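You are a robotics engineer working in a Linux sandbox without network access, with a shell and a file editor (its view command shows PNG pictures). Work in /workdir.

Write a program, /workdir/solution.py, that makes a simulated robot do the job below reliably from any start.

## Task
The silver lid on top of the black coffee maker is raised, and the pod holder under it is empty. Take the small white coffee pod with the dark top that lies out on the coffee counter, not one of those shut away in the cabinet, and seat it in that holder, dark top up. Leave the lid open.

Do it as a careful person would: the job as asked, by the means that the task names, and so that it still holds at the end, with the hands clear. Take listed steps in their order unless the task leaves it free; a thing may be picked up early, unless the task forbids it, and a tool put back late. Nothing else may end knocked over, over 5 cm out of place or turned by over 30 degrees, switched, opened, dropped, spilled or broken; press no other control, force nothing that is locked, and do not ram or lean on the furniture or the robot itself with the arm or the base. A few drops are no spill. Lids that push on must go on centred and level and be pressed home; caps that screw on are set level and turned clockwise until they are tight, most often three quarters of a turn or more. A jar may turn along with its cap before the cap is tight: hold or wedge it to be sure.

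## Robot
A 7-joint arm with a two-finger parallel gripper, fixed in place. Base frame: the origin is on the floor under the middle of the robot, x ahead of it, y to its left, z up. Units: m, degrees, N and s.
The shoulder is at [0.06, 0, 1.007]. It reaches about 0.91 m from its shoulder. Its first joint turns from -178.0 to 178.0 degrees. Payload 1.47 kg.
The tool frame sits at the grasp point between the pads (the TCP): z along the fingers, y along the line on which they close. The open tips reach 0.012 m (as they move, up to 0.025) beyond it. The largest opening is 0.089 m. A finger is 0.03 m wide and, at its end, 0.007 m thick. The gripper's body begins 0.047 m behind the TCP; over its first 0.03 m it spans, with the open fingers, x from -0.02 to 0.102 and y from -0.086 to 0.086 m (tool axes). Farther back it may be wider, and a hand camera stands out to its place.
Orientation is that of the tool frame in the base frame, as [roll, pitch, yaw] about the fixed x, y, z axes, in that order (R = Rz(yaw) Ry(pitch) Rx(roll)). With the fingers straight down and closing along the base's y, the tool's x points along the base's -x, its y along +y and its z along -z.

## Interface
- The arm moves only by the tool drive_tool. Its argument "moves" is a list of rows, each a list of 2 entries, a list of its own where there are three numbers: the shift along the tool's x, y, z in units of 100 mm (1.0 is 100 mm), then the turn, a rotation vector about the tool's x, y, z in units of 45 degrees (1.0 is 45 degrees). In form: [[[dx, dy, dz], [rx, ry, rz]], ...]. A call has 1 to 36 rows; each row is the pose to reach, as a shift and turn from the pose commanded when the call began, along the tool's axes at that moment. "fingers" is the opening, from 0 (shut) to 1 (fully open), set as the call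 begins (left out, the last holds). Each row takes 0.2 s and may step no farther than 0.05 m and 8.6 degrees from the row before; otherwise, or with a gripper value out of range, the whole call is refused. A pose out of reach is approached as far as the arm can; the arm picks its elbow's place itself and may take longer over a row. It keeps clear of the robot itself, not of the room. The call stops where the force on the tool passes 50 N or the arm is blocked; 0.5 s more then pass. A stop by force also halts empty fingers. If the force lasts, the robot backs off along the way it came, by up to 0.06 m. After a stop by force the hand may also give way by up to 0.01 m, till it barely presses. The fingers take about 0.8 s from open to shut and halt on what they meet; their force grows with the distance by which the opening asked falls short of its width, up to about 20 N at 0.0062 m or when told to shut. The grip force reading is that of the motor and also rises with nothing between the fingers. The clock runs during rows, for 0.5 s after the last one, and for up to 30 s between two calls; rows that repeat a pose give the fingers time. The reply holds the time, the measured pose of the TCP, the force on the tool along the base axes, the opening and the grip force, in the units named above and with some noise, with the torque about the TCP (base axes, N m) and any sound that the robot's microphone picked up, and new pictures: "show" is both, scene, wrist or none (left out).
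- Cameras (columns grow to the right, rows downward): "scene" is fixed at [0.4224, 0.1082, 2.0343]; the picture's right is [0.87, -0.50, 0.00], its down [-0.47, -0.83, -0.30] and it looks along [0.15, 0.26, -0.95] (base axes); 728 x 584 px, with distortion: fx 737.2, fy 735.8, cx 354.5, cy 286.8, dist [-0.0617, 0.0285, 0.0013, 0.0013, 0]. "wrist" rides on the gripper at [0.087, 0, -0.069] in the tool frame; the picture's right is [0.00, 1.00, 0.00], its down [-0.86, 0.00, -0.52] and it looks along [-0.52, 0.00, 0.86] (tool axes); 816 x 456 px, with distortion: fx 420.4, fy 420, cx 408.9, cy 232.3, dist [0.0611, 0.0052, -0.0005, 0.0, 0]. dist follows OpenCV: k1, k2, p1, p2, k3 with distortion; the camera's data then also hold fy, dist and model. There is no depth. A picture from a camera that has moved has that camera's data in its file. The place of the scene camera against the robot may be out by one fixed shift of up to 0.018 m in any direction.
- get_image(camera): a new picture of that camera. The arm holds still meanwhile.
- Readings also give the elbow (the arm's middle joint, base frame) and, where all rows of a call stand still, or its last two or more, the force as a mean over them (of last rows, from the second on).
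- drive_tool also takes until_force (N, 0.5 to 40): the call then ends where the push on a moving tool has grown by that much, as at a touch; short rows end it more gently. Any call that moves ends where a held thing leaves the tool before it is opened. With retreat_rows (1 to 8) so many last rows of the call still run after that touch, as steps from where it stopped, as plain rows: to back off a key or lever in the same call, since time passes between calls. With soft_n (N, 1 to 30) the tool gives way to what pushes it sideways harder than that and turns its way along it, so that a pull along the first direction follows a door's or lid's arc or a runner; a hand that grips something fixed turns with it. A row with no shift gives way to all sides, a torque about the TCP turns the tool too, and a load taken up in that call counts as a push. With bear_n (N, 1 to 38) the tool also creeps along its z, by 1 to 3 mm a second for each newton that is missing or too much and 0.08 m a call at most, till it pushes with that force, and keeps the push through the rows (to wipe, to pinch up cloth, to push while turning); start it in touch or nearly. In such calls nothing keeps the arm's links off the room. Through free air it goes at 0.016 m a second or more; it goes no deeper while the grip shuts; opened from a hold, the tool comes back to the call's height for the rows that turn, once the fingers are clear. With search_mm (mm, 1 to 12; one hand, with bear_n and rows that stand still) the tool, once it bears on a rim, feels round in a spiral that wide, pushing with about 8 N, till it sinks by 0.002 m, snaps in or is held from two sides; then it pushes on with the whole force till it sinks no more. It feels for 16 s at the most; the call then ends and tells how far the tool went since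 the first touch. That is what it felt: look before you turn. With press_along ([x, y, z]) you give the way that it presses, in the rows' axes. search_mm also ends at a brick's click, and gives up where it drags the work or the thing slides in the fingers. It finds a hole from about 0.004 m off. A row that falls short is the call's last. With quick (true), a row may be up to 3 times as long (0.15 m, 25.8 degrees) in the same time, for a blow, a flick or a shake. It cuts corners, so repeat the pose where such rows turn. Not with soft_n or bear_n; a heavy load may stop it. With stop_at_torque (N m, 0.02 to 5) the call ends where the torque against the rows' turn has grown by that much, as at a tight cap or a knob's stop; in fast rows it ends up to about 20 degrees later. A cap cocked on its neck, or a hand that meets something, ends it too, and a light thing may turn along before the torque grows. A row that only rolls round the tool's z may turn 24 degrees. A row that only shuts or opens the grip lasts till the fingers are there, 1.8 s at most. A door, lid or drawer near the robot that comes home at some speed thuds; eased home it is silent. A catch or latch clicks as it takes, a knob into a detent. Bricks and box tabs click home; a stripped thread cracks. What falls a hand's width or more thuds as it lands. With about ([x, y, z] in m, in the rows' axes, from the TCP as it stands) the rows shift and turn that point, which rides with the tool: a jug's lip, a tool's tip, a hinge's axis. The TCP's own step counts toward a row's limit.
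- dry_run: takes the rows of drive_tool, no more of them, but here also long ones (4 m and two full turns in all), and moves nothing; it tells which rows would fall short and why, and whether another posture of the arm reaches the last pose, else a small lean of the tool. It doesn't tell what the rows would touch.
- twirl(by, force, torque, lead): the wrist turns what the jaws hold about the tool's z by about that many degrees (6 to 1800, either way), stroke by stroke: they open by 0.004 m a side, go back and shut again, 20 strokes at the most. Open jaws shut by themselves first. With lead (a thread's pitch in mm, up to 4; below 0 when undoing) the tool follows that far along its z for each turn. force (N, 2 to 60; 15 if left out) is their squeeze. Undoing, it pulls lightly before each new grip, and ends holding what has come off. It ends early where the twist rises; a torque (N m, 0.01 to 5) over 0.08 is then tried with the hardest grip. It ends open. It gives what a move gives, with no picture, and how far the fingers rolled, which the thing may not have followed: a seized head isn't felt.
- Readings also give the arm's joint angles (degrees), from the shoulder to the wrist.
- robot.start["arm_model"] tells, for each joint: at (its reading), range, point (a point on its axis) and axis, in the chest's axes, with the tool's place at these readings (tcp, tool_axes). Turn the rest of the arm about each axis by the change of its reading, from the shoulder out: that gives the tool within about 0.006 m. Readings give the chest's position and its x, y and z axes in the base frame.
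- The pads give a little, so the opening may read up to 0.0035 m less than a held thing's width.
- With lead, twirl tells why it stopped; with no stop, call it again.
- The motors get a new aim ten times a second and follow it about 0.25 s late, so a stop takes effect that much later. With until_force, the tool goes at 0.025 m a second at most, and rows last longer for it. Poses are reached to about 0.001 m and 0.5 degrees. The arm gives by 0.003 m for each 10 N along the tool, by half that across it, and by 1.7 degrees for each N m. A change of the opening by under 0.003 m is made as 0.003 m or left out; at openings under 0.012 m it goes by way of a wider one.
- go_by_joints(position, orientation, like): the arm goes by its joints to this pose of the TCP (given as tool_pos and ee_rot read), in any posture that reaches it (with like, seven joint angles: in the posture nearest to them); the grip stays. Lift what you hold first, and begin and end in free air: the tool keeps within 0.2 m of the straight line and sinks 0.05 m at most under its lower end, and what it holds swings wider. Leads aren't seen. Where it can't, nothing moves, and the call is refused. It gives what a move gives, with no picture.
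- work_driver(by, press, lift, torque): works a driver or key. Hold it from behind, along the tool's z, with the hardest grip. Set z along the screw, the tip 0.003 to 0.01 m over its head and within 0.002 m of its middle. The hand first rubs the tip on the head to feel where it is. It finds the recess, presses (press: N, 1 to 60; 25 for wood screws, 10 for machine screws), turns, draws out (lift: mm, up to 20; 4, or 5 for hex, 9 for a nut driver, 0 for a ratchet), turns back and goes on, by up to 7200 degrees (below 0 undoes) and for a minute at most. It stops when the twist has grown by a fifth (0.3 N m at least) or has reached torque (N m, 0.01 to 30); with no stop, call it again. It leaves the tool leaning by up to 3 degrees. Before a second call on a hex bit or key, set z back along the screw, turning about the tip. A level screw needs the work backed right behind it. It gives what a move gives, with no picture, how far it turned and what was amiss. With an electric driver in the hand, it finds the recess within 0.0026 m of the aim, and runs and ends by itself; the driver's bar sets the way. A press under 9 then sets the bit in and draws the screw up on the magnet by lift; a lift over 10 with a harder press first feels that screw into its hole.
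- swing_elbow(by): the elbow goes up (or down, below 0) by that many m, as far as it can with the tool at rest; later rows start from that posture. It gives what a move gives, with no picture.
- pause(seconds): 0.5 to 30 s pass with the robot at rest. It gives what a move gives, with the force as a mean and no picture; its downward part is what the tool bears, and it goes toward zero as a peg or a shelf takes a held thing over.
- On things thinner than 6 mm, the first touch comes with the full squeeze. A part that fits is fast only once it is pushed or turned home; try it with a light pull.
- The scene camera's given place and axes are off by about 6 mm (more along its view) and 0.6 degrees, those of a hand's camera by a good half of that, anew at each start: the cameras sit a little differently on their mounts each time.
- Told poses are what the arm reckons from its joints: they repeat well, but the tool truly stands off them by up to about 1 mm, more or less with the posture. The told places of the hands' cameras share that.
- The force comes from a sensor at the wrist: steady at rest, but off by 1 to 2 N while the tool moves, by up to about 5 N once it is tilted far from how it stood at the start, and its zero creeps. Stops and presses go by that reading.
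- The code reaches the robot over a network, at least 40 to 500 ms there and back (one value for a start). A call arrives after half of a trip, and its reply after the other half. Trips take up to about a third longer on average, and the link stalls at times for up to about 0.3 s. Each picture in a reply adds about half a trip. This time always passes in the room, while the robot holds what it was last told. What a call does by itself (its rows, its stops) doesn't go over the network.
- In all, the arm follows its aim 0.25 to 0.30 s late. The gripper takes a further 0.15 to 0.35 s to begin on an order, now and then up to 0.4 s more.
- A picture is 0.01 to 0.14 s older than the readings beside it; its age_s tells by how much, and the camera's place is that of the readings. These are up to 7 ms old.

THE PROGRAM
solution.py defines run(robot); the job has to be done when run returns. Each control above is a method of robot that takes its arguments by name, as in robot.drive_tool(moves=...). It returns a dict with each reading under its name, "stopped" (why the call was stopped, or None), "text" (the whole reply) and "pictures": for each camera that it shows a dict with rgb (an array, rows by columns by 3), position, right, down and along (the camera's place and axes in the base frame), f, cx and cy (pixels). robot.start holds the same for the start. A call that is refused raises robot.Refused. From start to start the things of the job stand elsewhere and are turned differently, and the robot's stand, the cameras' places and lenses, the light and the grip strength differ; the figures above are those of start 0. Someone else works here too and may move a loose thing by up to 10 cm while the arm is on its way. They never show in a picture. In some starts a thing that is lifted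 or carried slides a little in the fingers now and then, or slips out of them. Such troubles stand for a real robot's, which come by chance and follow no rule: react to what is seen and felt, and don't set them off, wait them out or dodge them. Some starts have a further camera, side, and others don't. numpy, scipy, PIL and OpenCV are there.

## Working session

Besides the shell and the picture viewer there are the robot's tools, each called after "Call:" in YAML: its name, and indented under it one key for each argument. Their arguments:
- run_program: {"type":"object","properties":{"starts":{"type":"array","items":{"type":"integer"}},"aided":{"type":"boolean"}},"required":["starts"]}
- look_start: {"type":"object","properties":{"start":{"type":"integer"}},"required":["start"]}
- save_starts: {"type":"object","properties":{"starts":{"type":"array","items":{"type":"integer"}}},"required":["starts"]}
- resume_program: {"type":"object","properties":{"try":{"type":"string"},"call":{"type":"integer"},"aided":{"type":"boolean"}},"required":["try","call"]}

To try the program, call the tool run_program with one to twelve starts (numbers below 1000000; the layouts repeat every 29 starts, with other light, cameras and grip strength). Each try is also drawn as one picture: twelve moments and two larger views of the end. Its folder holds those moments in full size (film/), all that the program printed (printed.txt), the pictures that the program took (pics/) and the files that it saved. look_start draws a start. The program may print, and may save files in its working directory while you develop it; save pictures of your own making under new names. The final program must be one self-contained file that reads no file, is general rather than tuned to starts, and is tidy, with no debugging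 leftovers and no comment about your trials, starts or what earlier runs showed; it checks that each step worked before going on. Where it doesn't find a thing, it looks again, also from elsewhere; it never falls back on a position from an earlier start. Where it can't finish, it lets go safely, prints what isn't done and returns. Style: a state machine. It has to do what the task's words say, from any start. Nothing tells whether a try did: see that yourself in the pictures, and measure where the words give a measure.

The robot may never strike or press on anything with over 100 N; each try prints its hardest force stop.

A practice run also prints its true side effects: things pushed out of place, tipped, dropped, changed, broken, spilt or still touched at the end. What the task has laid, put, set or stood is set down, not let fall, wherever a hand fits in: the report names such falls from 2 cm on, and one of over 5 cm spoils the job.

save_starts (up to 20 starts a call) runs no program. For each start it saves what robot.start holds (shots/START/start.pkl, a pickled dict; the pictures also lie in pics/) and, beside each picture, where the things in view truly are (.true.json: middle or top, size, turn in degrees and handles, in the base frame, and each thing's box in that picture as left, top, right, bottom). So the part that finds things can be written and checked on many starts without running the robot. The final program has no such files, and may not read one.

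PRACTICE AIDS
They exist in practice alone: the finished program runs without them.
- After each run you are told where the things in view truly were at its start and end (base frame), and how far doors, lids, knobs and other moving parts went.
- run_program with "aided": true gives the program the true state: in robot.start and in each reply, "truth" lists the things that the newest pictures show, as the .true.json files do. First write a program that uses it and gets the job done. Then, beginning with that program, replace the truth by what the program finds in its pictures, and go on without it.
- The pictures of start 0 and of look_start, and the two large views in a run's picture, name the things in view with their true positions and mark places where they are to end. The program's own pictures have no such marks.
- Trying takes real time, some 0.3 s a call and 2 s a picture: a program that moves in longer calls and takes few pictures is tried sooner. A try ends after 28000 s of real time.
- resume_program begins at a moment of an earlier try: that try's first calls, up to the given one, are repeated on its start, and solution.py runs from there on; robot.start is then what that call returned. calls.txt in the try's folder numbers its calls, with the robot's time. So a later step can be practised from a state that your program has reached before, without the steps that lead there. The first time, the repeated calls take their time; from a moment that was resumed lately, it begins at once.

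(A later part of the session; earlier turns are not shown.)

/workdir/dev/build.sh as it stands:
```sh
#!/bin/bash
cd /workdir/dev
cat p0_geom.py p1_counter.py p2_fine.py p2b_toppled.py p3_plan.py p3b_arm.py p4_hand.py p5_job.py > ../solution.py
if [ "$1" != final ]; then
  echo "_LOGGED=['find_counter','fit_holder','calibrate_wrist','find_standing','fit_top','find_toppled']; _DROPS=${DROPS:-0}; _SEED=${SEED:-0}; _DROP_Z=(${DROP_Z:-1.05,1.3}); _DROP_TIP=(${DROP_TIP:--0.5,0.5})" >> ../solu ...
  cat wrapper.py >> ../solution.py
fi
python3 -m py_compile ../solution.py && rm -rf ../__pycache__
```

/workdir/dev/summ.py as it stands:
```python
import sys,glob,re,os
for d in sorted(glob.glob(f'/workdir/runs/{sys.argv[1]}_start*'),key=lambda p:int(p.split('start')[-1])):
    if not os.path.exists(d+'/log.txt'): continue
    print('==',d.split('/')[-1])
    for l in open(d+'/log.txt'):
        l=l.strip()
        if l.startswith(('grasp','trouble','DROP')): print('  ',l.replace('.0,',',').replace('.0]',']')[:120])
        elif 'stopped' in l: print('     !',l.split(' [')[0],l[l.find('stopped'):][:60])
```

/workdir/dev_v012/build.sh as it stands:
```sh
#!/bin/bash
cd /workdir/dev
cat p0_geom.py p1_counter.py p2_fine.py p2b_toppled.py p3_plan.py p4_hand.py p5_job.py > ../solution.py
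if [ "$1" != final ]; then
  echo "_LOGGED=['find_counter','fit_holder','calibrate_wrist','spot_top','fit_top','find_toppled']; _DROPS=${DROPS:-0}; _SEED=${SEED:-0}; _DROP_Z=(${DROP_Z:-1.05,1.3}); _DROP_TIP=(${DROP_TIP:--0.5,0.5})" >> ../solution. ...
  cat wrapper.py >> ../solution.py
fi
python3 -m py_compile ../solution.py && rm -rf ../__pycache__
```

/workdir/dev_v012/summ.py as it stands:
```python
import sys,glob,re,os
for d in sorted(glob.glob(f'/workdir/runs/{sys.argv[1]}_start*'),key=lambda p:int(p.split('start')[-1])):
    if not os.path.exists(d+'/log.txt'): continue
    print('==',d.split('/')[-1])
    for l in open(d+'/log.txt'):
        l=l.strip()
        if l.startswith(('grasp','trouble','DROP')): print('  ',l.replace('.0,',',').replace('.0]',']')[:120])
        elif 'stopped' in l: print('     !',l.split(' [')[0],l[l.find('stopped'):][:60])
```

View /workdir/runs/027_start297/film.png

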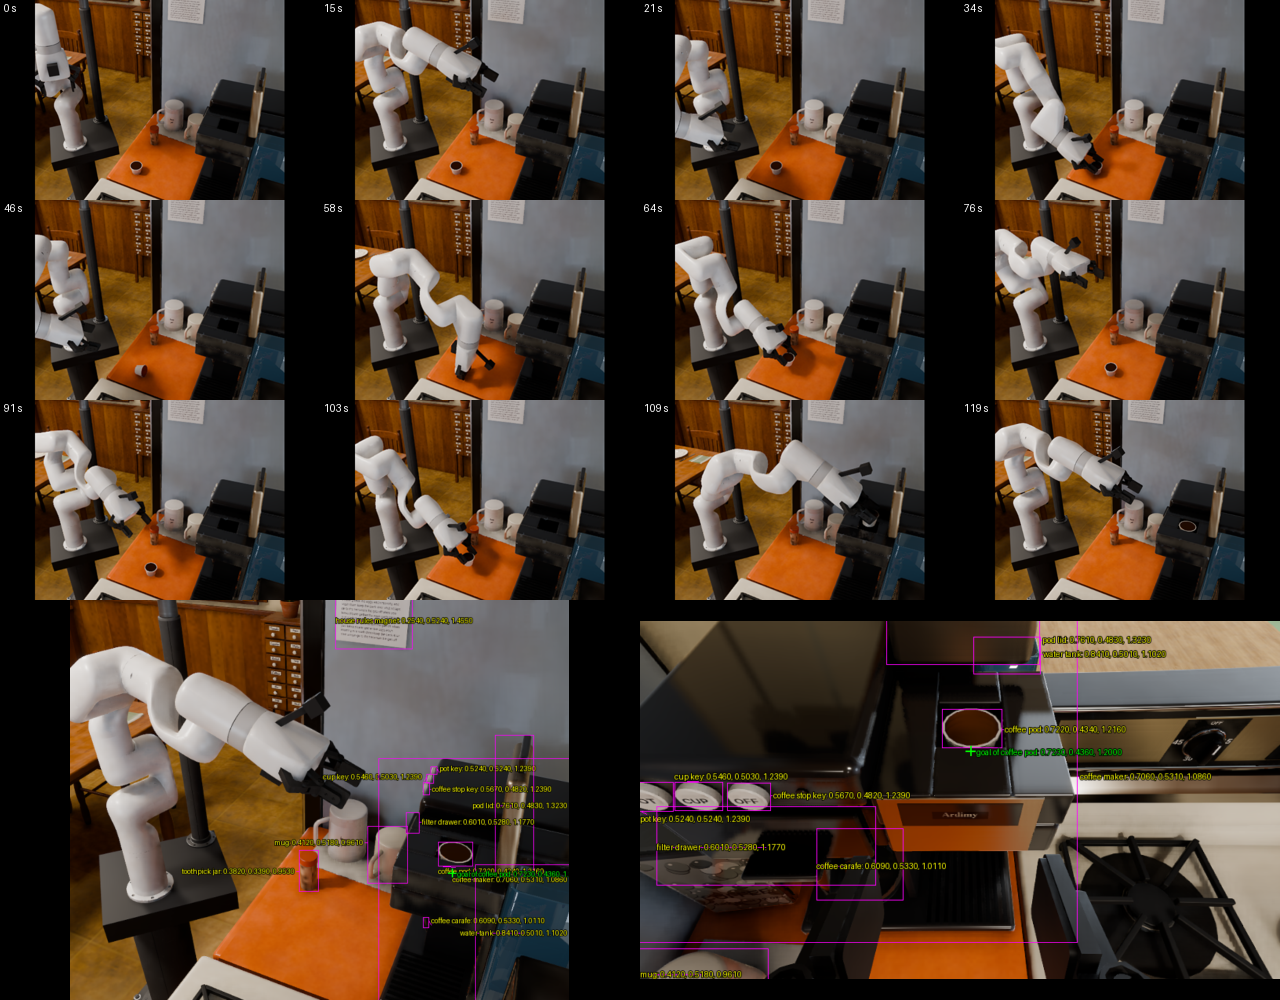

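View /tmp/ends.png

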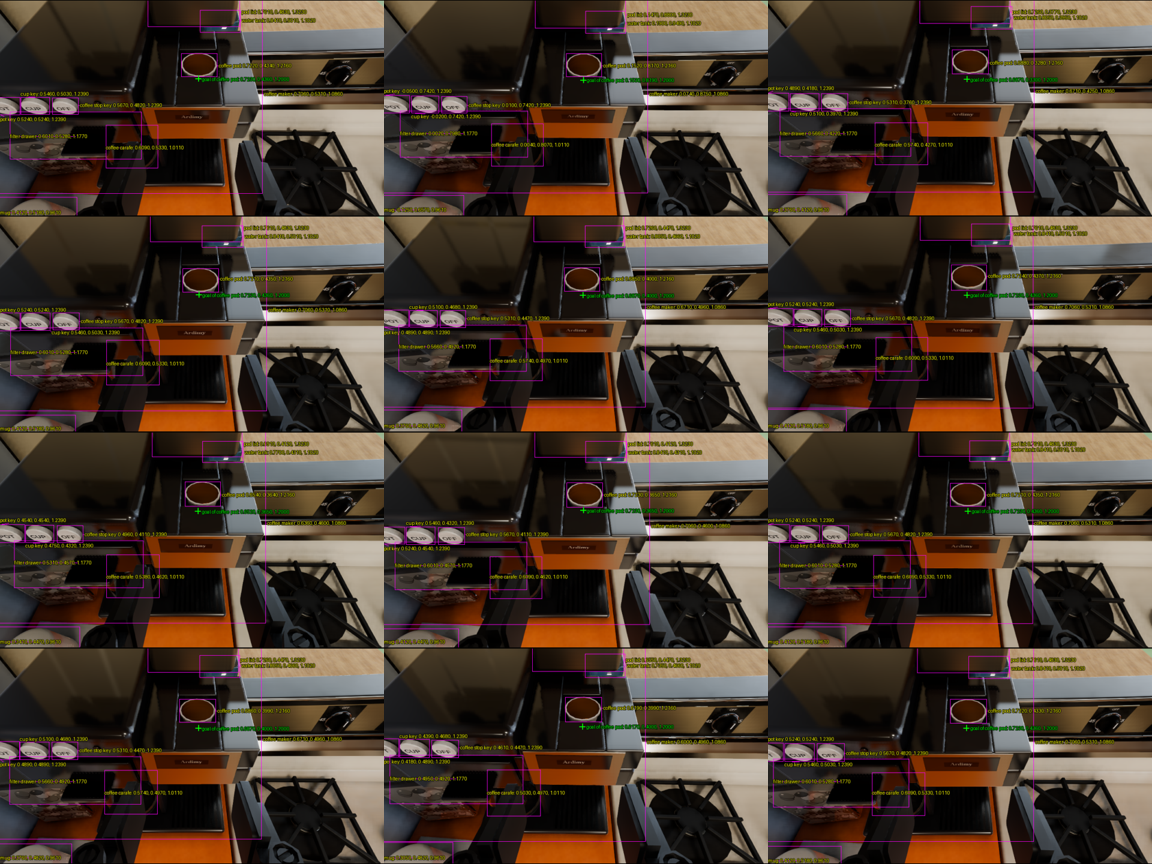

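```bash
cd /workdir/dev && cp ../solution.py /workdir/dev_v027/solution_final.py && ./build.sh && echo ok
```

```text
ok
```

Call:
run_program:
  starts: [297]
  aided: true

```text
start 297: the program ran to its end; ended at 53 s after 34 calls; force stops 0; side effects: none; picture: runs/028_start297/film.png
truly, at the start (base frame, m): coffee pod middle [0.511, 0.215, 0.926], turned -146.0 degrees; pod holder top [0.723, 0.436, 1.2], turned -45.0 degrees; oven light switch middle [0.507, 0.05, 0.828], slid to -0.0 (shut 0.0, open 0.014); toothpick jar middle [0.382, 0.339, 0.953], turned -45.0 degrees
truly, at the end (base frame, m): coffee pod middle [0.722, 0.433, 1.216], turned -149.0 degrees; pod holder top [0.723, 0.436, 1.2], turned -45.0 degrees; coffee stop key middle [0.567, 0.482, 1.239], slid to -0.0 (shut 0.0, open 0.003); cup key middle [0.546, 0.503, 1.239], slid to -0.0 (shut 0.0, open 0.003); pot key middle [0.524, 0.524, 1.239], slid to -0.0 (shut 0.0, open 0.003); pod lid middle [0.761, 0.483, 1.323], turned to 85.0 degrees (shut 0.0, open 85.0); filter drawer middle [0.601, 0.528, 1.177], slid to 0.0 (shut 0.0, open 0.125); coffee maker middle [0.706, 0.531, 1.086], turned -45.0 degrees; coffee carafe middle [0.609, 0.533, 1.011], turned 55.0 degrees; water tank middle [0.841, 0.501, 1.102], turned -45.0 degrees; toothpick jar middle [0.382, 0.339, 0.953], turned -45.0 degrees; house rules magnet middle [0.254, 0.524, 1.455], turned 45.0 degrees; mug middle [0.412, 0.518, 0.961], turned -70.0 degrees
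truly, parts that move: oven light switch slides from 0 (shut) to 14 (open) mm: -0 at the start, -0 to -0 on the way, -0 at the end; coffee stop key slides from 0 (shut) to 3 (open) mm: -0 at the start, -0 to -0 on the way, -0 at the end; cup key slides from 0 (shut) to 3 (open) mm: -0 at the start, -0 to -0 on the way, -0 at the end; pot key slides from 0 (shut) to 3 (open) mm: -0 at the start, -0 to -0 on the way, -0 at the end; filter drawer slides from 0 (shut) to 125 (open) mm: 0 at the start, 0 to 0 on the way, 0 at the end; pod lid turns from 0 (shut) to 85 (open) degrees: 85 at the start, 85 to 85 on the way, 85 at the end; oven timer dial turns from 0 (shut) to 270 (open) degrees: 0 at the start, 0 to 0 on the way, 0 at the end
The pod is seated in the holder, dark top up.
{} 0 []
```

```bash
cd /workdir/dev && ./build.sh final && md5sum ../solution.py; d=$(ls -d ../runs/*_start297 | tail -1); echo $d; sed -n '/^GRIP/,/^FIND_POD/p' $d/log.txt | head -12 | sed 's/ q \[.*\] elb \[[^]]*\]//' | cut -c1-230; python3 summ.py $(basename $d | cut -c1-3); grep -h "left the\|slipped" ../runs/0[01]*_start*/log.txt | grep -v SEQ | sed 's/ q \[.*\] elb \[[^]]*\]//' | grep stopped | cut -c1-150 | head -8
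```

```text
13edc514b2df07130bcc75cf21042d3b  ../solution.py
../runs/028_start297
GRIP
   21 t 31.6 [0.507, 0.2088, 0.9532] [179.8, -59.2, 48.4] F [-0.5, 0.6, -0.8] gap 0.07 0.1 
   22 t 34.3 [0.507, 0.2088, 0.9532] [179.8, -59.2, 48.4] F [-0.4, 0.6, -0.6] gap 0.0476 19.6 
   23 t 35.8 [0.4966, 0.1985, 0.9979] [-179.9, -58.9, 47.8] F [-0.2, 0.6, -0.9] gap 0.0476 19.8 
CARRY
   24 t 39.3 [0.5929, 0.3145, 1.2993] [180.0, -58.6, 45.2] F [-0.2, 0.4, -1.2] gap 0.0476 19.6 
   25 snap 7 wrist [([0.596, 0.319, 1.272], 0)]
      fit_top ([0.5972, 0.3185, 1.2897], [0.0434, 0.0002, 0.9991]) 0.0s
      fit_holder (('F', [0.7247, 0.4349], np.float64(-44.6)), 0.9405) 0.0s
   held ([-0.0051, 0.0003, 0.01], [0.8715, 0.0307, -0.4895]) ('F', [0.7247, 0.4349], np.float64(-44.6))
INSERT
   26 t 42.5 [0.7199, 0.4308, 1.2875] [-179.9, -60.8, 45.2] F [-0.3, 0.7, -1.0] gap 0.0476 19.4 
== 028_start297
   grasp [2, -306] lean 0  by 3 31 sq
   22 t 33.1 [0.5563, 0.2541, 0.9996] [-179.8, -58.7, 27.5] F [-0.1, 0.5, -0.7] gap 0.0423 0.1 stopped in row 5: the held thing left the tool; the com
   38 t 55.7 [0.5118, 0.2333, 1.0796] [-179.8, -59.1, 27.6] F [0.1, 0.2, -0.2] gap 0.0428 0.0 stopped in row 4: the held thing left the tool; the comm
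   24 t 40.4 [0.5069, 0.1668, 1.1003] [180.0, -59.0, 20.4] F [-1.1, -0.3, 0.3] gap 0.0428 0.2 stopped in row 5: the held thing left the tool; the comm
   23 t 37.5 [0.453, 0.2077, 1.2047] [-179.9, -55.9, 64.4] F [-0.2, -0.2, -0.8] gap 0.0429 0.0 stopped in row 10: the held thing left the tool; the co
   25 t 36.6 [0.5664, 0.2751, 1.2564] [179.7, -61.6, 40.6] F [0.2, 0.1, 0.0] gap 0.0432 0.0 stopped in row 13: the held thing left the tool; the comma
   38 t 63.0 [0.5065, 0.1301, 0.9951] [-169.7, -11.1, 9.7] F [-0.4, 0.0, -0.3] gap 0.0411 0.1 stopped in row 12: the held thing left the tool; the com
   69 t 115.3 [0.5247, 0.162, 0.9997] [-176.7, 8.9, -0.7] F [0.1, 0.2, 0.2] gap 0.0411 0.1 stopped in row 16: the held thing left the tool; the comman
   189 t 232.4 [0.5557, 0.2839, 0.9911] [-175.1, -41.3, 41.1] F [0.8, 0.9, 2.1] gap 0.042 0.0 stopped in row 8: the held thing left the tool; the comm
```

Call:
run_program:
  starts: [309,310,311,312,313,314,315,316,317,318]

```text
start 309: the program ran to its end; ended at 229 s after 112 calls; force stops 0; side effects: none; picture: runs/029_start309/film.png
truly, at the start (base frame, m): coffee pod middle [0.561, 0.124, 0.926], turned -174.0 degrees; pod holder top [0.723, 0.365, 1.2], turned -45.0 degrees; toothpick jar middle [0.382, 0.269, 0.953], turned -45.0 degrees; tall mug middle [0.296, 0.38, 0.974], turned -107.0 degrees; coffee stop key middle [0.567, 0.411, 1.239], slid to -0.0 (shut 0.0, open 0.003); cup key middle [0.546, 0.432, 1.239], slid to -0.0 (shut 0.0, open 0.003); pot key middle [0.524, 0.454, 1.239], slid to -0.0 (shut 0.0, open 0.003); house rules magnet middle [0.254, 0.453, 1.455], turned 45.0 degrees
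truly, at the end (base frame, m): coffee pod middle [0.723, 0.362, 1.216], turned -127.0 degrees; pod holder top [0.723, 0.365, 1.2], turned -45.0 degrees; coffee stop key middle [0.567, 0.411, 1.239], slid to -0.0 (shut 0.0, open 0.003); cup key middle [0.546, 0.432, 1.239], slid to -0.0 (shut 0.0, open 0.003); pot key middle [0.524, 0.454, 1.239], slid to -0.0 (shut 0.0, open 0.003); pod lid middle [0.761, 0.412, 1.323], turned to 85.0 degrees (shut 0.0, open 85.0); filter drawer middle [0.601, 0.457, 1.177], slid to 0.0 (shut 0.0, open 0.125); coffee maker middle [0.706, 0.46, 1.086], turned -45.0 degrees; coffee carafe middle [0.609, 0.462, 1.011], turned 55.0 degrees; water tank middle [0.841, 0.431, 1.102], turned -45.0 degrees; toothpick jar middle [0.382, 0.269, 0.953], turned -45.0 degrees; house rules magnet middle [0.254, 0.453, 1.455], turned 45.0 degrees; mug middle [0.412, 0.447, 0.961], turned -70.0 degrees
truly, parts that move: coffee stop key slides from 0 (shut) to 3 (open) mm: -0 at the start, -0 to -0 on the way, -0 at the end; cup key slides from 0 (shut) to 3 (open) mm: -0 at the start, -0 to -0 on the way, -0 at the end; pot key slides from 0 (shut) to 3 (open) mm: -0 at the start, -0 to -0 on the way, -0 at the end; filter drawer slides from 0 (shut) to 125 (open) mm: 0 at the start, 0 to 0 on the way, 0 at the end; pod lid turns from 0 (shut) to 85 (open) degrees: 85 at the start, 85 to 85 on the way, 85 at the end; oven timer dial turns from 0 (shut) to 270 (open) degrees: 0 at the start, 0 to 0 on the way, 0 at the end; oven light switch slides from 0 (shut) to 14 (open) mm: -0 at the start, -0 to -0 on the way, -0 at the end; front left burner knob turns from 0 (shut) to 200 (open) degrees: 0 at the start, 0 to 0 on the way, 0 at the end
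The pod is seated in the holder, dark top up.

start 310: the program ran to its end; ended at 54 s after 35 calls; force stops 0; side effects: none; picture: runs/029_start310/film.png
truly, at the start (base frame, m): coffee pod middle [0.421, 0.163, 0.926], turned 130.0 degrees; pod holder top [0.652, 0.365, 1.2], turned -45.0 degrees; toothpick jar middle [0.311, 0.269, 0.953], turned -45.0 degrees; oven light switch middle [0.436, -0.021, 0.828], slid to -0.0 (shut 0.0, open 0.014); front left burner knob middle [0.486, -0.073, 0.838], turned to 0.0 degrees (shut 0.0, open 200.0); front left burner grate middle [0.656, -0.006, 0.932], turned -45.0 degrees
truly, at the end (base frame, m): coffee pod middle [0.653, 0.366, 1.216], turned 93.0 degrees; pod holder top [0.652, 0.365, 1.2], turned -45.0 degrees; coffee stop key middle [0.496, 0.411, 1.239], slid to -0.0 (shut 0.0, open 0.003); cup key middle [0.475, 0.432, 1.239], slid to -0.0 (shut 0.0, open 0.003); pot key middle [0.454, 0.454, 1.239], slid to -0.0 (shut 0.0, open 0.003); pod lid middle [0.691, 0.412, 1.323], turned to 85.0 degrees (shut 0.0, open 85.0); filter drawer middle [0.531, 0.457, 1.177], slid to 0.0 (shut 0.0, open 0.125); coffee maker middle [0.636, 0.46, 1.086], turned -45.0 degrees; coffee carafe middle [0.538, 0.462, 1.011], turned 55.0 degrees; water tank middle [0.77, 0.431, 1.102], turned -45.0 degrees; toothpick jar middle [0.311, 0.269, 0.953], turned -45.0 degrees; house rules magnet middle [0.183, 0.453, 1.455], turned 45.0 degrees; mug middle [0.341, 0.447, 0.961], turned -70.0 degrees; coffee measure middle [0.499, 0.654, 1.136], turned -45.0 degrees
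truly, parts that move: oven light switch slides from 0 (shut) to 14 (open) mm: -0 at the start, -0 to -0 on the way, -0 at the end; front left burner knob turns from 0 (shut) to 200 (open) degrees: 0 at the start, 0 to 0 on the way, 0 at the end; coffee stop key slides from 0 (shut) to 3 (open) mm: -0 at the start, -0 to -0 on the way, -0 at the end; cup key slides from 0 (shut) to 3 (open) mm: -0 at the start, -0 to -0 on the way, -0 at the end; pot key slides from 0 (shut) to 3 (open) mm: -0 at the start, -0 to -0 on the way, -0 at the end; filter drawer slides from 0 (shut) to 125 (open) mm: 0 at the start, 0 to 0 on the way, 0 at the end; pod lid turns from 0 (shut) to 85 (open) degrees: 85 at the start, 85 to 85 on the way, 85 at the end; oven timer dial turns from 0 (shut) to 270 (open) degrees: 0 at the start, 0 to 0 on the way, 0 at the end
The pod is seated in the holder, dark top up.

start 311: the program ran to its end; ended at 61 s after 38 calls; force stops 0; side effects: none; picture: runs/029_start311/film.png
truly, at the start (base frame, m): coffee pod middle [0.535, 0.267, 0.926], turned -156.0 degrees; pod holder top [0.652, 0.365, 1.2], turned -45.0 degrees; toothpick jar middle [0.311, 0.269, 0.953], turned -45.0 degrees; oven light switch middle [0.436, -0.021, 0.828], slid to -0.0 (shut 0.0, open 0.014); front left burner knob middle [0.486, -0.073, 0.838], turned to 0.0 degrees (shut 0.0, open 200.0); front left burner grate middle [0.656, -0.006, 0.932], turned -45.0 degrees; coffee stop key middle [0.496, 0.411, 1.239], slid to -0.0 (shut 0.0, open 0.003)
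truly, at the end (base frame, m): coffee pod middle [0.651, 0.365, 1.216], turned -155.0 degrees; pod holder top [0.652, 0.365, 1.2], turned -45.0 degrees; coffee stop key middle [0.496, 0.411, 1.239], slid to -0.0 (shut 0.0, open 0.003); cup key middle [0.475, 0.432, 1.239], slid to -0.0 (shut 0.0, open 0.003); pot key middle [0.454, 0.454, 1.239], slid to -0.0 (shut 0.0, open 0.003); pod lid middle [0.691, 0.412, 1.323], turned to 85.0 degrees (shut 0.0, open 85.0); filter drawer middle [0.531, 0.457, 1.177], slid to 0.0 (shut 0.0, open 0.125); coffee maker middle [0.636, 0.46, 1.086], turned -45.0 degrees; coffee carafe middle [0.538, 0.462, 1.011], turned 55.0 degrees; water tank middle [0.77, 0.431, 1.102], turned -45.0 degrees; toothpick jar middle [0.311, 0.269, 0.953], turned -45.0 degrees; mug middle [0.341, 0.447, 0.961], turned -70.0 degrees; coffee measure middle [0.499, 0.654, 1.136], turned -45.0 degrees
truly, parts that move: oven light switch slides from 0 (shut) to 14 (open) mm: -0 at the start, -0 to -0 on the way, -0 at the end; front left burner knob turns from 0 (shut) to 200 (open) degrees: 0 at the start, 0 to 0 on the way, 0 at the end; coffee stop key slides from 0 (shut) to 3 (open) mm: -0 at the start, -0 to -0 on the way, -0 at the end; cup key slides from 0 (shut) to 3 (open) mm: -0 at the start, -0 to -0 on the way, -0 at the end; pot key slides from 0 (shut) to 3 (open) mm: -0 at the start, -0 to -0 on the way, -0 at the end; filter drawer slides from 0 (shut) to 125 (open) mm: 0 at the start, 0 to 0 on the way, 0 at the end; pod lid turns from 0 (shut) to 85 (open) degrees: 85 at the start, 85 to 85 on the way, 85 at the end; oven timer dial turns from 0 (shut) to 270 (open) degrees: 0 at the start, 0 to 0 on the way, 0 at the end
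The pod is seated in the holder, dark top up.

start 312: the program ran to its end; ended at 51 s after 36 calls; force stops 0; side effects: none; picture: runs/029_start312/film.png
truly, at the start (base frame, m): coffee pod middle [0.523, 0.349, 0.926], turned 153.0 degrees; pod holder top [0.687, 0.4, 1.2], turned -45.0 degrees; toothpick jar middle [0.346, 0.304, 0.953], turned -45.0 degrees; oven light switch middle [0.471, 0.014, 0.828], slid to -0.0 (shut 0.0, open 0.014); front left burner knob middle [0.521, -0.038, 0.838], turned to 0.0 degrees (shut 0.0, open 200.0)
truly, at the end (base frame, m): coffee pod middle [0.685, 0.399, 1.216], turned 134.0 degrees; pod holder top [0.687, 0.4, 1.2], turned -45.0 degrees; coffee stop key middle [0.531, 0.447, 1.239], slid to -0.0 (shut 0.0, open 0.003); cup key middle [0.51, 0.468, 1.239], slid to -0.0 (shut 0.0, open 0.003); pot key middle [0.489, 0.489, 1.239], slid to -0.0 (shut 0.0, open 0.003); pod lid middle [0.726, 0.447, 1.323], turned to 85.0 degrees (shut 0.0, open 85.0); filter drawer middle [0.566, 0.492, 1.177], slid to 0.0 (shut 0.0, open 0.125); coffee maker middle [0.671, 0.496, 1.086], turned -45.0 degrees; coffee carafe middle [0.574, 0.497, 1.011], turned 55.0 degrees; water tank middle [0.805, 0.466, 1.102], turned -45.0 degrees; toothpick jar middle [0.346, 0.304, 0.953], turned -45.0 degrees; house rules magnet middle [0.219, 0.488, 1.455], turned 45.0 degrees; mug middle [0.376, 0.482, 0.961], turned -70.0 degrees; coffee measure middle [0.534, 0.689, 1.136], turned -45.0 degrees
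truly, parts that move: oven light switch slides from 0 (shut) to 14 (open) mm: -0 at the start, -0 to -0 on the way, -0 at the end; front left burner knob turns from 0 (shut) to 200 (open) degrees: 0 at the start, 0 to 0 on the way, 0 at the end; coffee stop key slides from 0 (shut) to 3 (open) mm: -0 at the start, -0 to -0 on the way, -0 at the end; cup key slides from 0 (shut) to 3 (open) mm: -0 at the start, -0 to -0 on the way, -0 at the end; pot key slides from 0 (shut) to 3 (open) mm: -0 at the start, -0 to -0 on the way, -0 at the end; filter drawer slides from 0 (shut) to 125 (open) mm: 0 at the start, 0 to 0 on the way, 0 at the end; pod lid turns from 0 (shut) to 85 (open) degrees: 85 at the start, 85 to 85 on the way, 85 at the end; oven timer dial turns from 0 (shut) to 270 (open) degrees: 0 at the start, 0 to 0 on the way, 0 at the end
The pod is seated in the holder, dark top up.

start 313: the program ran to its end; ended at 54 s after 38 calls; force stops 0; side effects: none; picture: runs/029_start313/film.png
truly, at the start (base frame, m): coffee pod middle [0.422, 0.21, 0.927], turned 104.0 degrees; pod holder top [0.758, 0.4, 1.2], turned -45.0 degrees; toothpick jar middle [0.417, 0.304, 0.953], turned -45.0 degrees
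truly, at the end (base frame, m): coffee pod middle [0.757, 0.399, 1.216], turned 84.0 degrees; pod holder top [0.758, 0.4, 1.2], turned -45.0 degrees; coffee stop key middle [0.602, 0.447, 1.239], slid to -0.0 (shut 0.0, open 0.003); cup key middle [0.581, 0.468, 1.239], slid to -0.0 (shut 0.0, open 0.003); pot key middle [0.56, 0.489, 1.239], slid to -0.0 (shut 0.0, open 0.003); pod lid middle [0.797, 0.447, 1.323], turned to 85.0 degrees (shut 0.0, open 85.0); filter drawer middle [0.637, 0.492, 1.177], slid to 0.0 (shut 0.0, open 0.125); coffee maker middle [0.742, 0.496, 1.086], turned -45.0 degrees; coffee carafe middle [0.644, 0.497, 1.011], turned 55.0 degrees; water tank middle [0.876, 0.466, 1.102], turned -45.0 degrees; toothpick jar middle [0.417, 0.304, 0.953], turned -45.0 degrees; house rules magnet middle [0.289, 0.488, 1.455], turned 45.0 degrees; mug middle [0.447, 0.482, 0.961], turned -70.0 degrees
truly, parts that move: coffee stop key slides from 0 (shut) to 3 (open) mm: -0 at the start, -0 to -0 on the way, -0 at the end; cup key slides from 0 (shut) to 3 (open) mm: -0 at the start, -0 to -0 on the way, -0 at the end; pot key slides from 0 (shut) to 3 (open) mm: -0 at the start, -0 to -0 on the way, -0 at the end; filter drawer slides from 0 (shut) to 125 (open) mm: 0 at the start, 0 to 0 on the way, 0 at the end; pod lid turns from 0 (shut) to 85 (open) degrees: 85 at the start, 85 to 85 on the way, 85 at the end; oven timer dial turns from 0 (shut) to 270 (open) degrees: 0 at the start, 0 to 0 on the way, 0 at the end; oven light switch slides from 0 (shut) to 14 (open) mm: -0 at the start, -0 to -0 on the way, -0 at the end; front left burner knob turns from 0 (shut) to 200 (open) degrees: 0 at the start, 0 to 0 on the way, 0 at the end
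The pod is seated in the holder, dark top up.

start 314: the program ran to its end; ended at 59 s after 36 calls; force stops 0; side effects: none; picture: runs/029_start314/film.png
truly, at the start (base frame, m): coffee pod middle [0.482, 0.269, 0.926], turned -123.0 degrees; pod holder top [0.687, 0.33, 1.2], turned -45.0 degrees; toothpick jar middle [0.346, 0.233, 0.953], turned -45.0 degrees; oven light switch middle [0.471, -0.056, 0.828], slid to -0.0 (shut 0.0, open 0.014); coffee stop key middle [0.531, 0.376, 1.239], slid to -0.0 (shut 0.0, open 0.003); cup key middle [0.51, 0.397, 1.239], slid to -0.0 (shut 0.0, open 0.003); tall mug middle [0.261, 0.345, 0.974], turned -107.0 degrees; front left burner knob middle [0.521, -0.108, 0.838], turned to 0.0 degrees (shut 0.0, open 200.0)
truly, at the end (base frame, m): coffee pod middle [0.688, 0.332, 1.216], turned -168.0 degrees; pod holder top [0.687, 0.33, 1.2], turned -45.0 degrees; coffee stop key middle [0.531, 0.376, 1.239], slid to -0.0 (shut 0.0, open 0.003); cup key middle [0.51, 0.397, 1.239], slid to -0.0 (shut 0.0, open 0.003); pot key middle [0.489, 0.418, 1.239], slid to -0.0 (shut 0.0, open 0.003); pod lid middle [0.726, 0.377, 1.323], turned to 85.0 degrees (shut 0.0, open 85.0); filter drawer middle [0.566, 0.422, 1.177], slid to 0.0 (shut 0.0, open 0.125); coffee maker middle [0.671, 0.425, 1.086], turned -45.0 degrees; coffee carafe middle [0.574, 0.427, 1.011], turned 55.0 degrees; water tank middle [0.805, 0.395, 1.102], turned -45.0 degrees; toothpick jar middle [0.346, 0.233, 0.953], turned -45.0 degrees; house rules magnet middle [0.219, 0.418, 1.455], turned 45.0 degrees; mug middle [0.376, 0.412, 0.961], turned -70.0 degrees; coffee measure middle [0.534, 0.619, 1.136], turned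 -45.0 degrees
truly, parts that move: oven light switch slides from 0 (shut) to 14 (open) mm: -0 at the start, -0 to -0 on the way, -0 at the end; coffee stop key slides from 0 (shut) to 3 (open) mm: -0 at the start, -0 to -0 on the way, -0 at the end; cup key slides from 0 (shut) to 3 (open) mm: -0 at the start, -0 to -0 on the way, -0 at the end; front left burner knob turns from 0 (shut) to 200 (open) degrees: 0 at the start, 0 to 0 on the way, 0 at the end; pot key slides from 0 (shut) to 3 (open) mm: -0 at the start, -0 to -0 on the way, -0 at the end; filter drawer slides from 0 (shut) to 125 (open) mm: 0 at the start, 0 to 0 on the way, 0 at the end; pod lid turns from 0 (shut) to 85 (open) degrees: 85 at the start, 85 to 85 on the way, 85 at the end; oven timer dial turns from 0 (shut) to 270 (open) degrees: 0 at the start, 0 to 0 on the way, 0 at the end
The pod is seated in the holder, dark top up.

start 315: the program ran to its end; ended at 59 s after 37 calls; force stops 0; side effects: none; picture: runs/029_start315/film.png
truly, at the start (base frame, m): coffee pod middle [0.099, 0.654, 0.926], turned -61.0 degrees; pod holder top [0.203, 0.819, 1.2], turned 0.0 degrees
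truly, at the end (base frame, m): coffee pod middle [0.203, 0.816, 1.216], turned -81.0 degrees; pod holder top [0.203, 0.819, 1.2], turned 0.0 degrees; coffee stop key middle [0.06, 0.742, 1.239], slid to -0.0 (shut 0.0, open 0.003); cup key middle [0.03, 0.742, 1.239], slid to -0.0 (shut 0.0, open 0.003); pot key middle [0.0, 0.742, 1.239], slid to -0.0 (shut 0.0, open 0.003); pod lid middle [0.197, 0.88, 1.323], turned to 85.0 degrees (shut 0.0, open 85.0); filter drawer middle [0.052, 0.798, 1.177], slid to 0.0 (shut 0.0, open 0.125); coffee maker middle [0.124, 0.875, 1.086], turned 0.0 degrees; coffee carafe middle [0.054, 0.807, 1.011], turned 100.0 degrees; water tank middle [0.24, 0.949, 1.102], turned 0.0 degrees; toothpick jar middle [0.03, 0.51, 0.953], turned 0.0 degrees; house rules magnet middle [-0.191, 0.55, 1.455], turned 90.0 degrees; mug middle [-0.075, 0.657, 0.961], turned -25.0 degrees
truly, parts that move: coffee stop key slides from 0 (shut) to 3 (open) mm: -0 at the start, -0 to -0 on the way, -0 at the end; cup key slides from 0 (shut) to 3 (open) mm: -0 at the start, -0 to -0 on the way, -0 at the end; pot key slides from 0 (shut) to 3 (open) mm: -0 at the start, -0 to -0 on the way, -0 at the end; filter drawer slides from 0 (shut) to 125 (open) mm: 0 at the start, 0 to 0 on the way, 0 at the end; pod lid turns from 0 (shut) to 85 (open) degrees: 85 at the start, 85 to 85 on the way, 85 at the end; oven timer dial turns from 0 (shut) to 270 (open) degrees: 0 at the start, 0 to 0 on the way, 0 at the end; oven light switch slides from 0 (shut) to 14 (open) mm: -0 at the start, -0 to -0 on the way, -0 at the end; front left burner knob turns from 0 (shut) to 200 (open) degrees: 0 at the start, 0 to 0 on the way, 0 at the end
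The pod is seated in the holder, dark top up.

start 316: the program ran to its end; ended at 174 s after 103 calls; force stops 0; side effects: none; picture: runs/029_start316/film.png
truly, at the start (base frame, m): coffee pod middle [0.535, 0.111, 0.926], turned -160.0 degrees; pod holder top [0.723, 0.365, 1.2], turned -45.0 degrees; toothpick jar middle [0.382, 0.269, 0.953], turned -45.0 degrees; tall mug middle [0.296, 0.38, 0.974], turned -107.0 degrees; coffee stop key middle [0.567, 0.411, 1.239], slid to -0.0 (shut 0.0, open 0.003); cup key middle [0.546, 0.432, 1.239], slid to -0.0 (shut 0.0, open 0.003); pot key middle [0.524, 0.454, 1.239], slid to -0.0 (shut 0.0, open 0.003); house rules magnet middle [0.254, 0.453, 1.455], turned 45.0 degrees
truly, at the end (base frame, m): coffee pod middle [0.72, 0.363, 1.216], turned 116.0 degrees; pod holder top [0.723, 0.365, 1.2], turned -45.0 degrees; coffee stop key middle [0.567, 0.411, 1.239], slid to -0.0 (shut 0.0, open 0.003); cup key middle [0.546, 0.432, 1.239], slid to -0.0 (shut 0.0, open 0.003); pot key middle [0.524, 0.454, 1.239], slid to -0.0 (shut 0.0, open 0.003); pod lid middle [0.761, 0.412, 1.323], turned to 85.0 degrees (shut 0.0, open 85.0); filter drawer middle [0.601, 0.457, 1.177], slid to 0.0 (shut 0.0, open 0.125); coffee maker middle [0.706, 0.46, 1.086], turned -45.0 degrees; coffee carafe middle [0.609, 0.462, 1.011], turned 55.0 degrees; water tank middle [0.841, 0.431, 1.102], turned -45.0 degrees; toothpick jar middle [0.382, 0.269, 0.953], turned -45.0 degrees; house rules magnet middle [0.254, 0.453, 1.455], turned 45.0 degrees; mug middle [0.412, 0.447, 0.961], turned -70.0 degrees
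truly, parts that move: coffee stop key slides from 0 (shut) to 3 (open) mm: -0 at the start, -0 to -0 on the way, -0 at the end; cup key slides from 0 (shut) to 3 (open) mm: -0 at the start, -0 to -0 on the way, -0 at the end; pot key slides from 0 (shut) to 3 (open) mm: -0 at the start, -0 to -0 on the way, -0 at the end; filter drawer slides from 0 (shut) to 125 (open) mm: 0 at the start, 0 to 0 on the way, 0 at the end; pod lid turns from 0 (shut) to 85 (open) degrees: 85 at the start, 85 to 85 on the way, 85 at the end; oven timer dial turns from 0 (shut) to 270 (open) degrees: 0 at the start, 0 to 0 on the way, 0 at the end; front left burner knob turns from 0 (shut) to 200 (open) degrees: 0 at the start, 0 to 0 on the way, 0 at the end; oven light switch slides from 0 (shut) to 14 (open) mm: -0 at the start, -0 to -0 on the way, -0 at the end
The pod is seated in the holder, dark top up.

start 317: the program ran to its end; ended at 61 s after 37 calls; force stops 0; side effects: none; picture: runs/029_start317/film.png
truly, at the start (base frame, m): coffee pod middle [0.528, 0.165, 0.926], turned -64.0 degrees; pod holder top [0.652, 0.365, 1.2], turned -45.0 degrees; toothpick jar middle [0.311, 0.269, 0.953], turned -45.0 degrees; oven light switch middle [0.436, -0.021, 0.828], slid to -0.0 (shut 0.0, open 0.014); front left burner knob middle [0.486, -0.073, 0.838], turned to 0.0 degrees (shut 0.0, open 200.0); front left burner grate middle [0.656, -0.006, 0.932], turned -45.0 degrees
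truly, at the end (base frame, m): coffee pod middle [0.651, 0.363, 1.216], turned -55.0 degrees; pod holder top [0.652, 0.365, 1.2], turned -45.0 degrees; coffee stop key middle [0.496, 0.411, 1.239], slid to -0.0 (shut 0.0, open 0.003); cup key middle [0.475, 0.432, 1.239], slid to -0.0 (shut 0.0, open 0.003); pot key middle [0.454, 0.454, 1.239], slid to -0.0 (shut 0.0, open 0.003); pod lid middle [0.691, 0.412, 1.323], turned to 85.0 degrees (shut 0.0, open 85.0); filter drawer middle [0.531, 0.457, 1.177], slid to 0.0 (shut 0.0, open 0.125); coffee maker middle [0.636, 0.46, 1.086], turned -45.0 degrees; coffee carafe middle [0.538, 0.462, 1.011], turned 55.0 degrees; water tank middle [0.77, 0.431, 1.102], turned -45.0 degrees; toothpick jar middle [0.311, 0.269, 0.953], turned -45.0 degrees; house rules magnet middle [0.183, 0.453, 1.455], turned 45.0 degrees; mug middle [0.341, 0.447, 0.961], turned -70.0 degrees; coffee measure middle [0.499, 0.654, 1.136], turned -45.0 degrees
truly, parts that move: oven light switch slides from 0 (shut) to 14 (open) mm: -0 at the start, -0 to -0 on the way, -0 at the end; front left burner knob turns from 0 (shut) to 200 (open) degrees: 0 at the start, 0 to 0 on the way, 0 at the end; coffee stop key slides from 0 (shut) to 3 (open) mm: -0 at the start, -0 to -0 on the way, -0 at the end; cup key slides from 0 (shut) to 3 (open) mm: -0 at the start, -0 to -0 on the way, -0 at the end; pot key slides from 0 (shut) to 3 (open) mm: -0 at the start, -0 to -0 on the way, -0 at the end; filter drawer slides from 0 (shut) to 125 (open) mm: 0 at the start, 0 to 0 on the way, 0 at the end; pod lid turns from 0 (shut) to 85 (open) degrees: 85 at the start, 85 to 85 on the way, 85 at the end; oven timer dial turns from 0 (shut) to 270 (open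) degrees: 0 at the start, 0 to 0 on the way, 0 at the end
The pod is seated in the holder, dark top up.

start 318: the program ran to its end; ended at 58 s after 35 calls; force stops 0; side effects: none; picture: runs/029_start318/film.png
truly, at the start (base frame, m): coffee pod middle [0.598, 0.3, 0.926], turned -130.0 degrees; toothpick jar middle [0.346, 0.304, 0.953], turned -45.0 degrees; oven light switch middle [0.471, 0.014, 0.828], slid to -0.0 (shut 0.0, open 0.014); front left burner knob middle [0.521, -0.038, 0.838], turned to 0.0 degrees (shut 0.0, open 200.0)
truly, at the end (base frame, m): coffee pod middle [0.684, 0.4, 1.216], turned -129.0 degrees; coffee stop key middle [0.531, 0.447, 1.239], slid to -0.0 (shut 0.0, open 0.003); cup key middle [0.51, 0.468, 1.239], slid to -0.0 (shut 0.0, open 0.003); pot key middle [0.489, 0.489, 1.239], slid to -0.0 (shut 0.0, open 0.003); pod lid middle [0.726, 0.447, 1.323], turned to 85.0 degrees (shut 0.0, open 85.0); filter drawer middle [0.566, 0.492, 1.177], slid to 0.0 (shut 0.0, open 0.125); coffee maker middle [0.671, 0.496, 1.086], turned -45.0 degrees; coffee carafe middle [0.574, 0.497, 1.011], turned 55.0 degrees; water tank middle [0.805, 0.466, 1.102], turned -45.0 degrees; toothpick jar middle [0.346, 0.304, 0.953], turned -45.0 degrees; house rules magnet middle [0.219, 0.488, 1.455], turned 45.0 degrees; mug middle [0.376, 0.482, 0.961], turned -70.0 degrees
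truly, parts that move: oven light switch slides from 0 (shut) to 14 (open) mm: -0 at the start, -0 to -0 on the way, -0 at the end; front left burner knob turns from 0 (shut) to 200 (open) degrees: 0 at the start, 0 to 0 on the way, 0 at the end; coffee stop key slides from 0 (shut) to 3 (open) mm: -0 at the start, -0 to -0 on the way, -0 at the end; cup key slides from 0 (shut) to 3 (open) mm: -0 at the start, -0 to -0 on the way, -0 at the end; pot key slides from 0 (shut) to 3 (open) mm: -0 at the start, -0 to -0 on the way, -0 at the end; filter drawer slides from 0 (shut) to 125 (open) mm: 0 at the start, 0 to 0 on the way, 0 at the end; pod lid turns from 0 (shut) to 85 (open) degrees: 85 at the start, 85 to 85 on the way, 85 at the end; oven timer dial turns from 0 (shut) to 270 (open) degrees: 0 at the start, 0 to 0 on the way, 0 at the end
The pod is seated in the holder, dark top up.
```

```bash
cd /workdir; md5sum solution.py dev_v027/solution_final.py; wc -l solution.py; ls runs | tail -30; ls runs/029_start309 runs/029_start316; cat runs/029_start309/printed.txt; cat runs/029_start316/printed.txt
```

```text
13edc514b2df07130bcc75cf21042d3b  solution.py
13edc514b2df07130bcc75cf21042d3b  dev_v027/solution_final.py
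1223 solution.py
026_start205
026_start206
026_start207
026_start208
026_start209
026_start42
026_start53
027_start297
027_start298
027_start299
027_start300
027_start301
027_start302
027_start303
027_start304
027_start305
027_start306
027_start307
027_start308
028_start297
029_start309
029_start310
029_start311
029_start312
029_start313
029_start314
029_start315
029_start316
029_start317
029_start318
runs/029_start309:
calls.txt
film
film.png
pics
printed.txt
solution.py

runs/029_start316:
calls.txt
film
film.png
pics
printed.txt
solution.py
The pod is seated in the holder, dark top up.
The pod is seated in the holder, dark top up.
```

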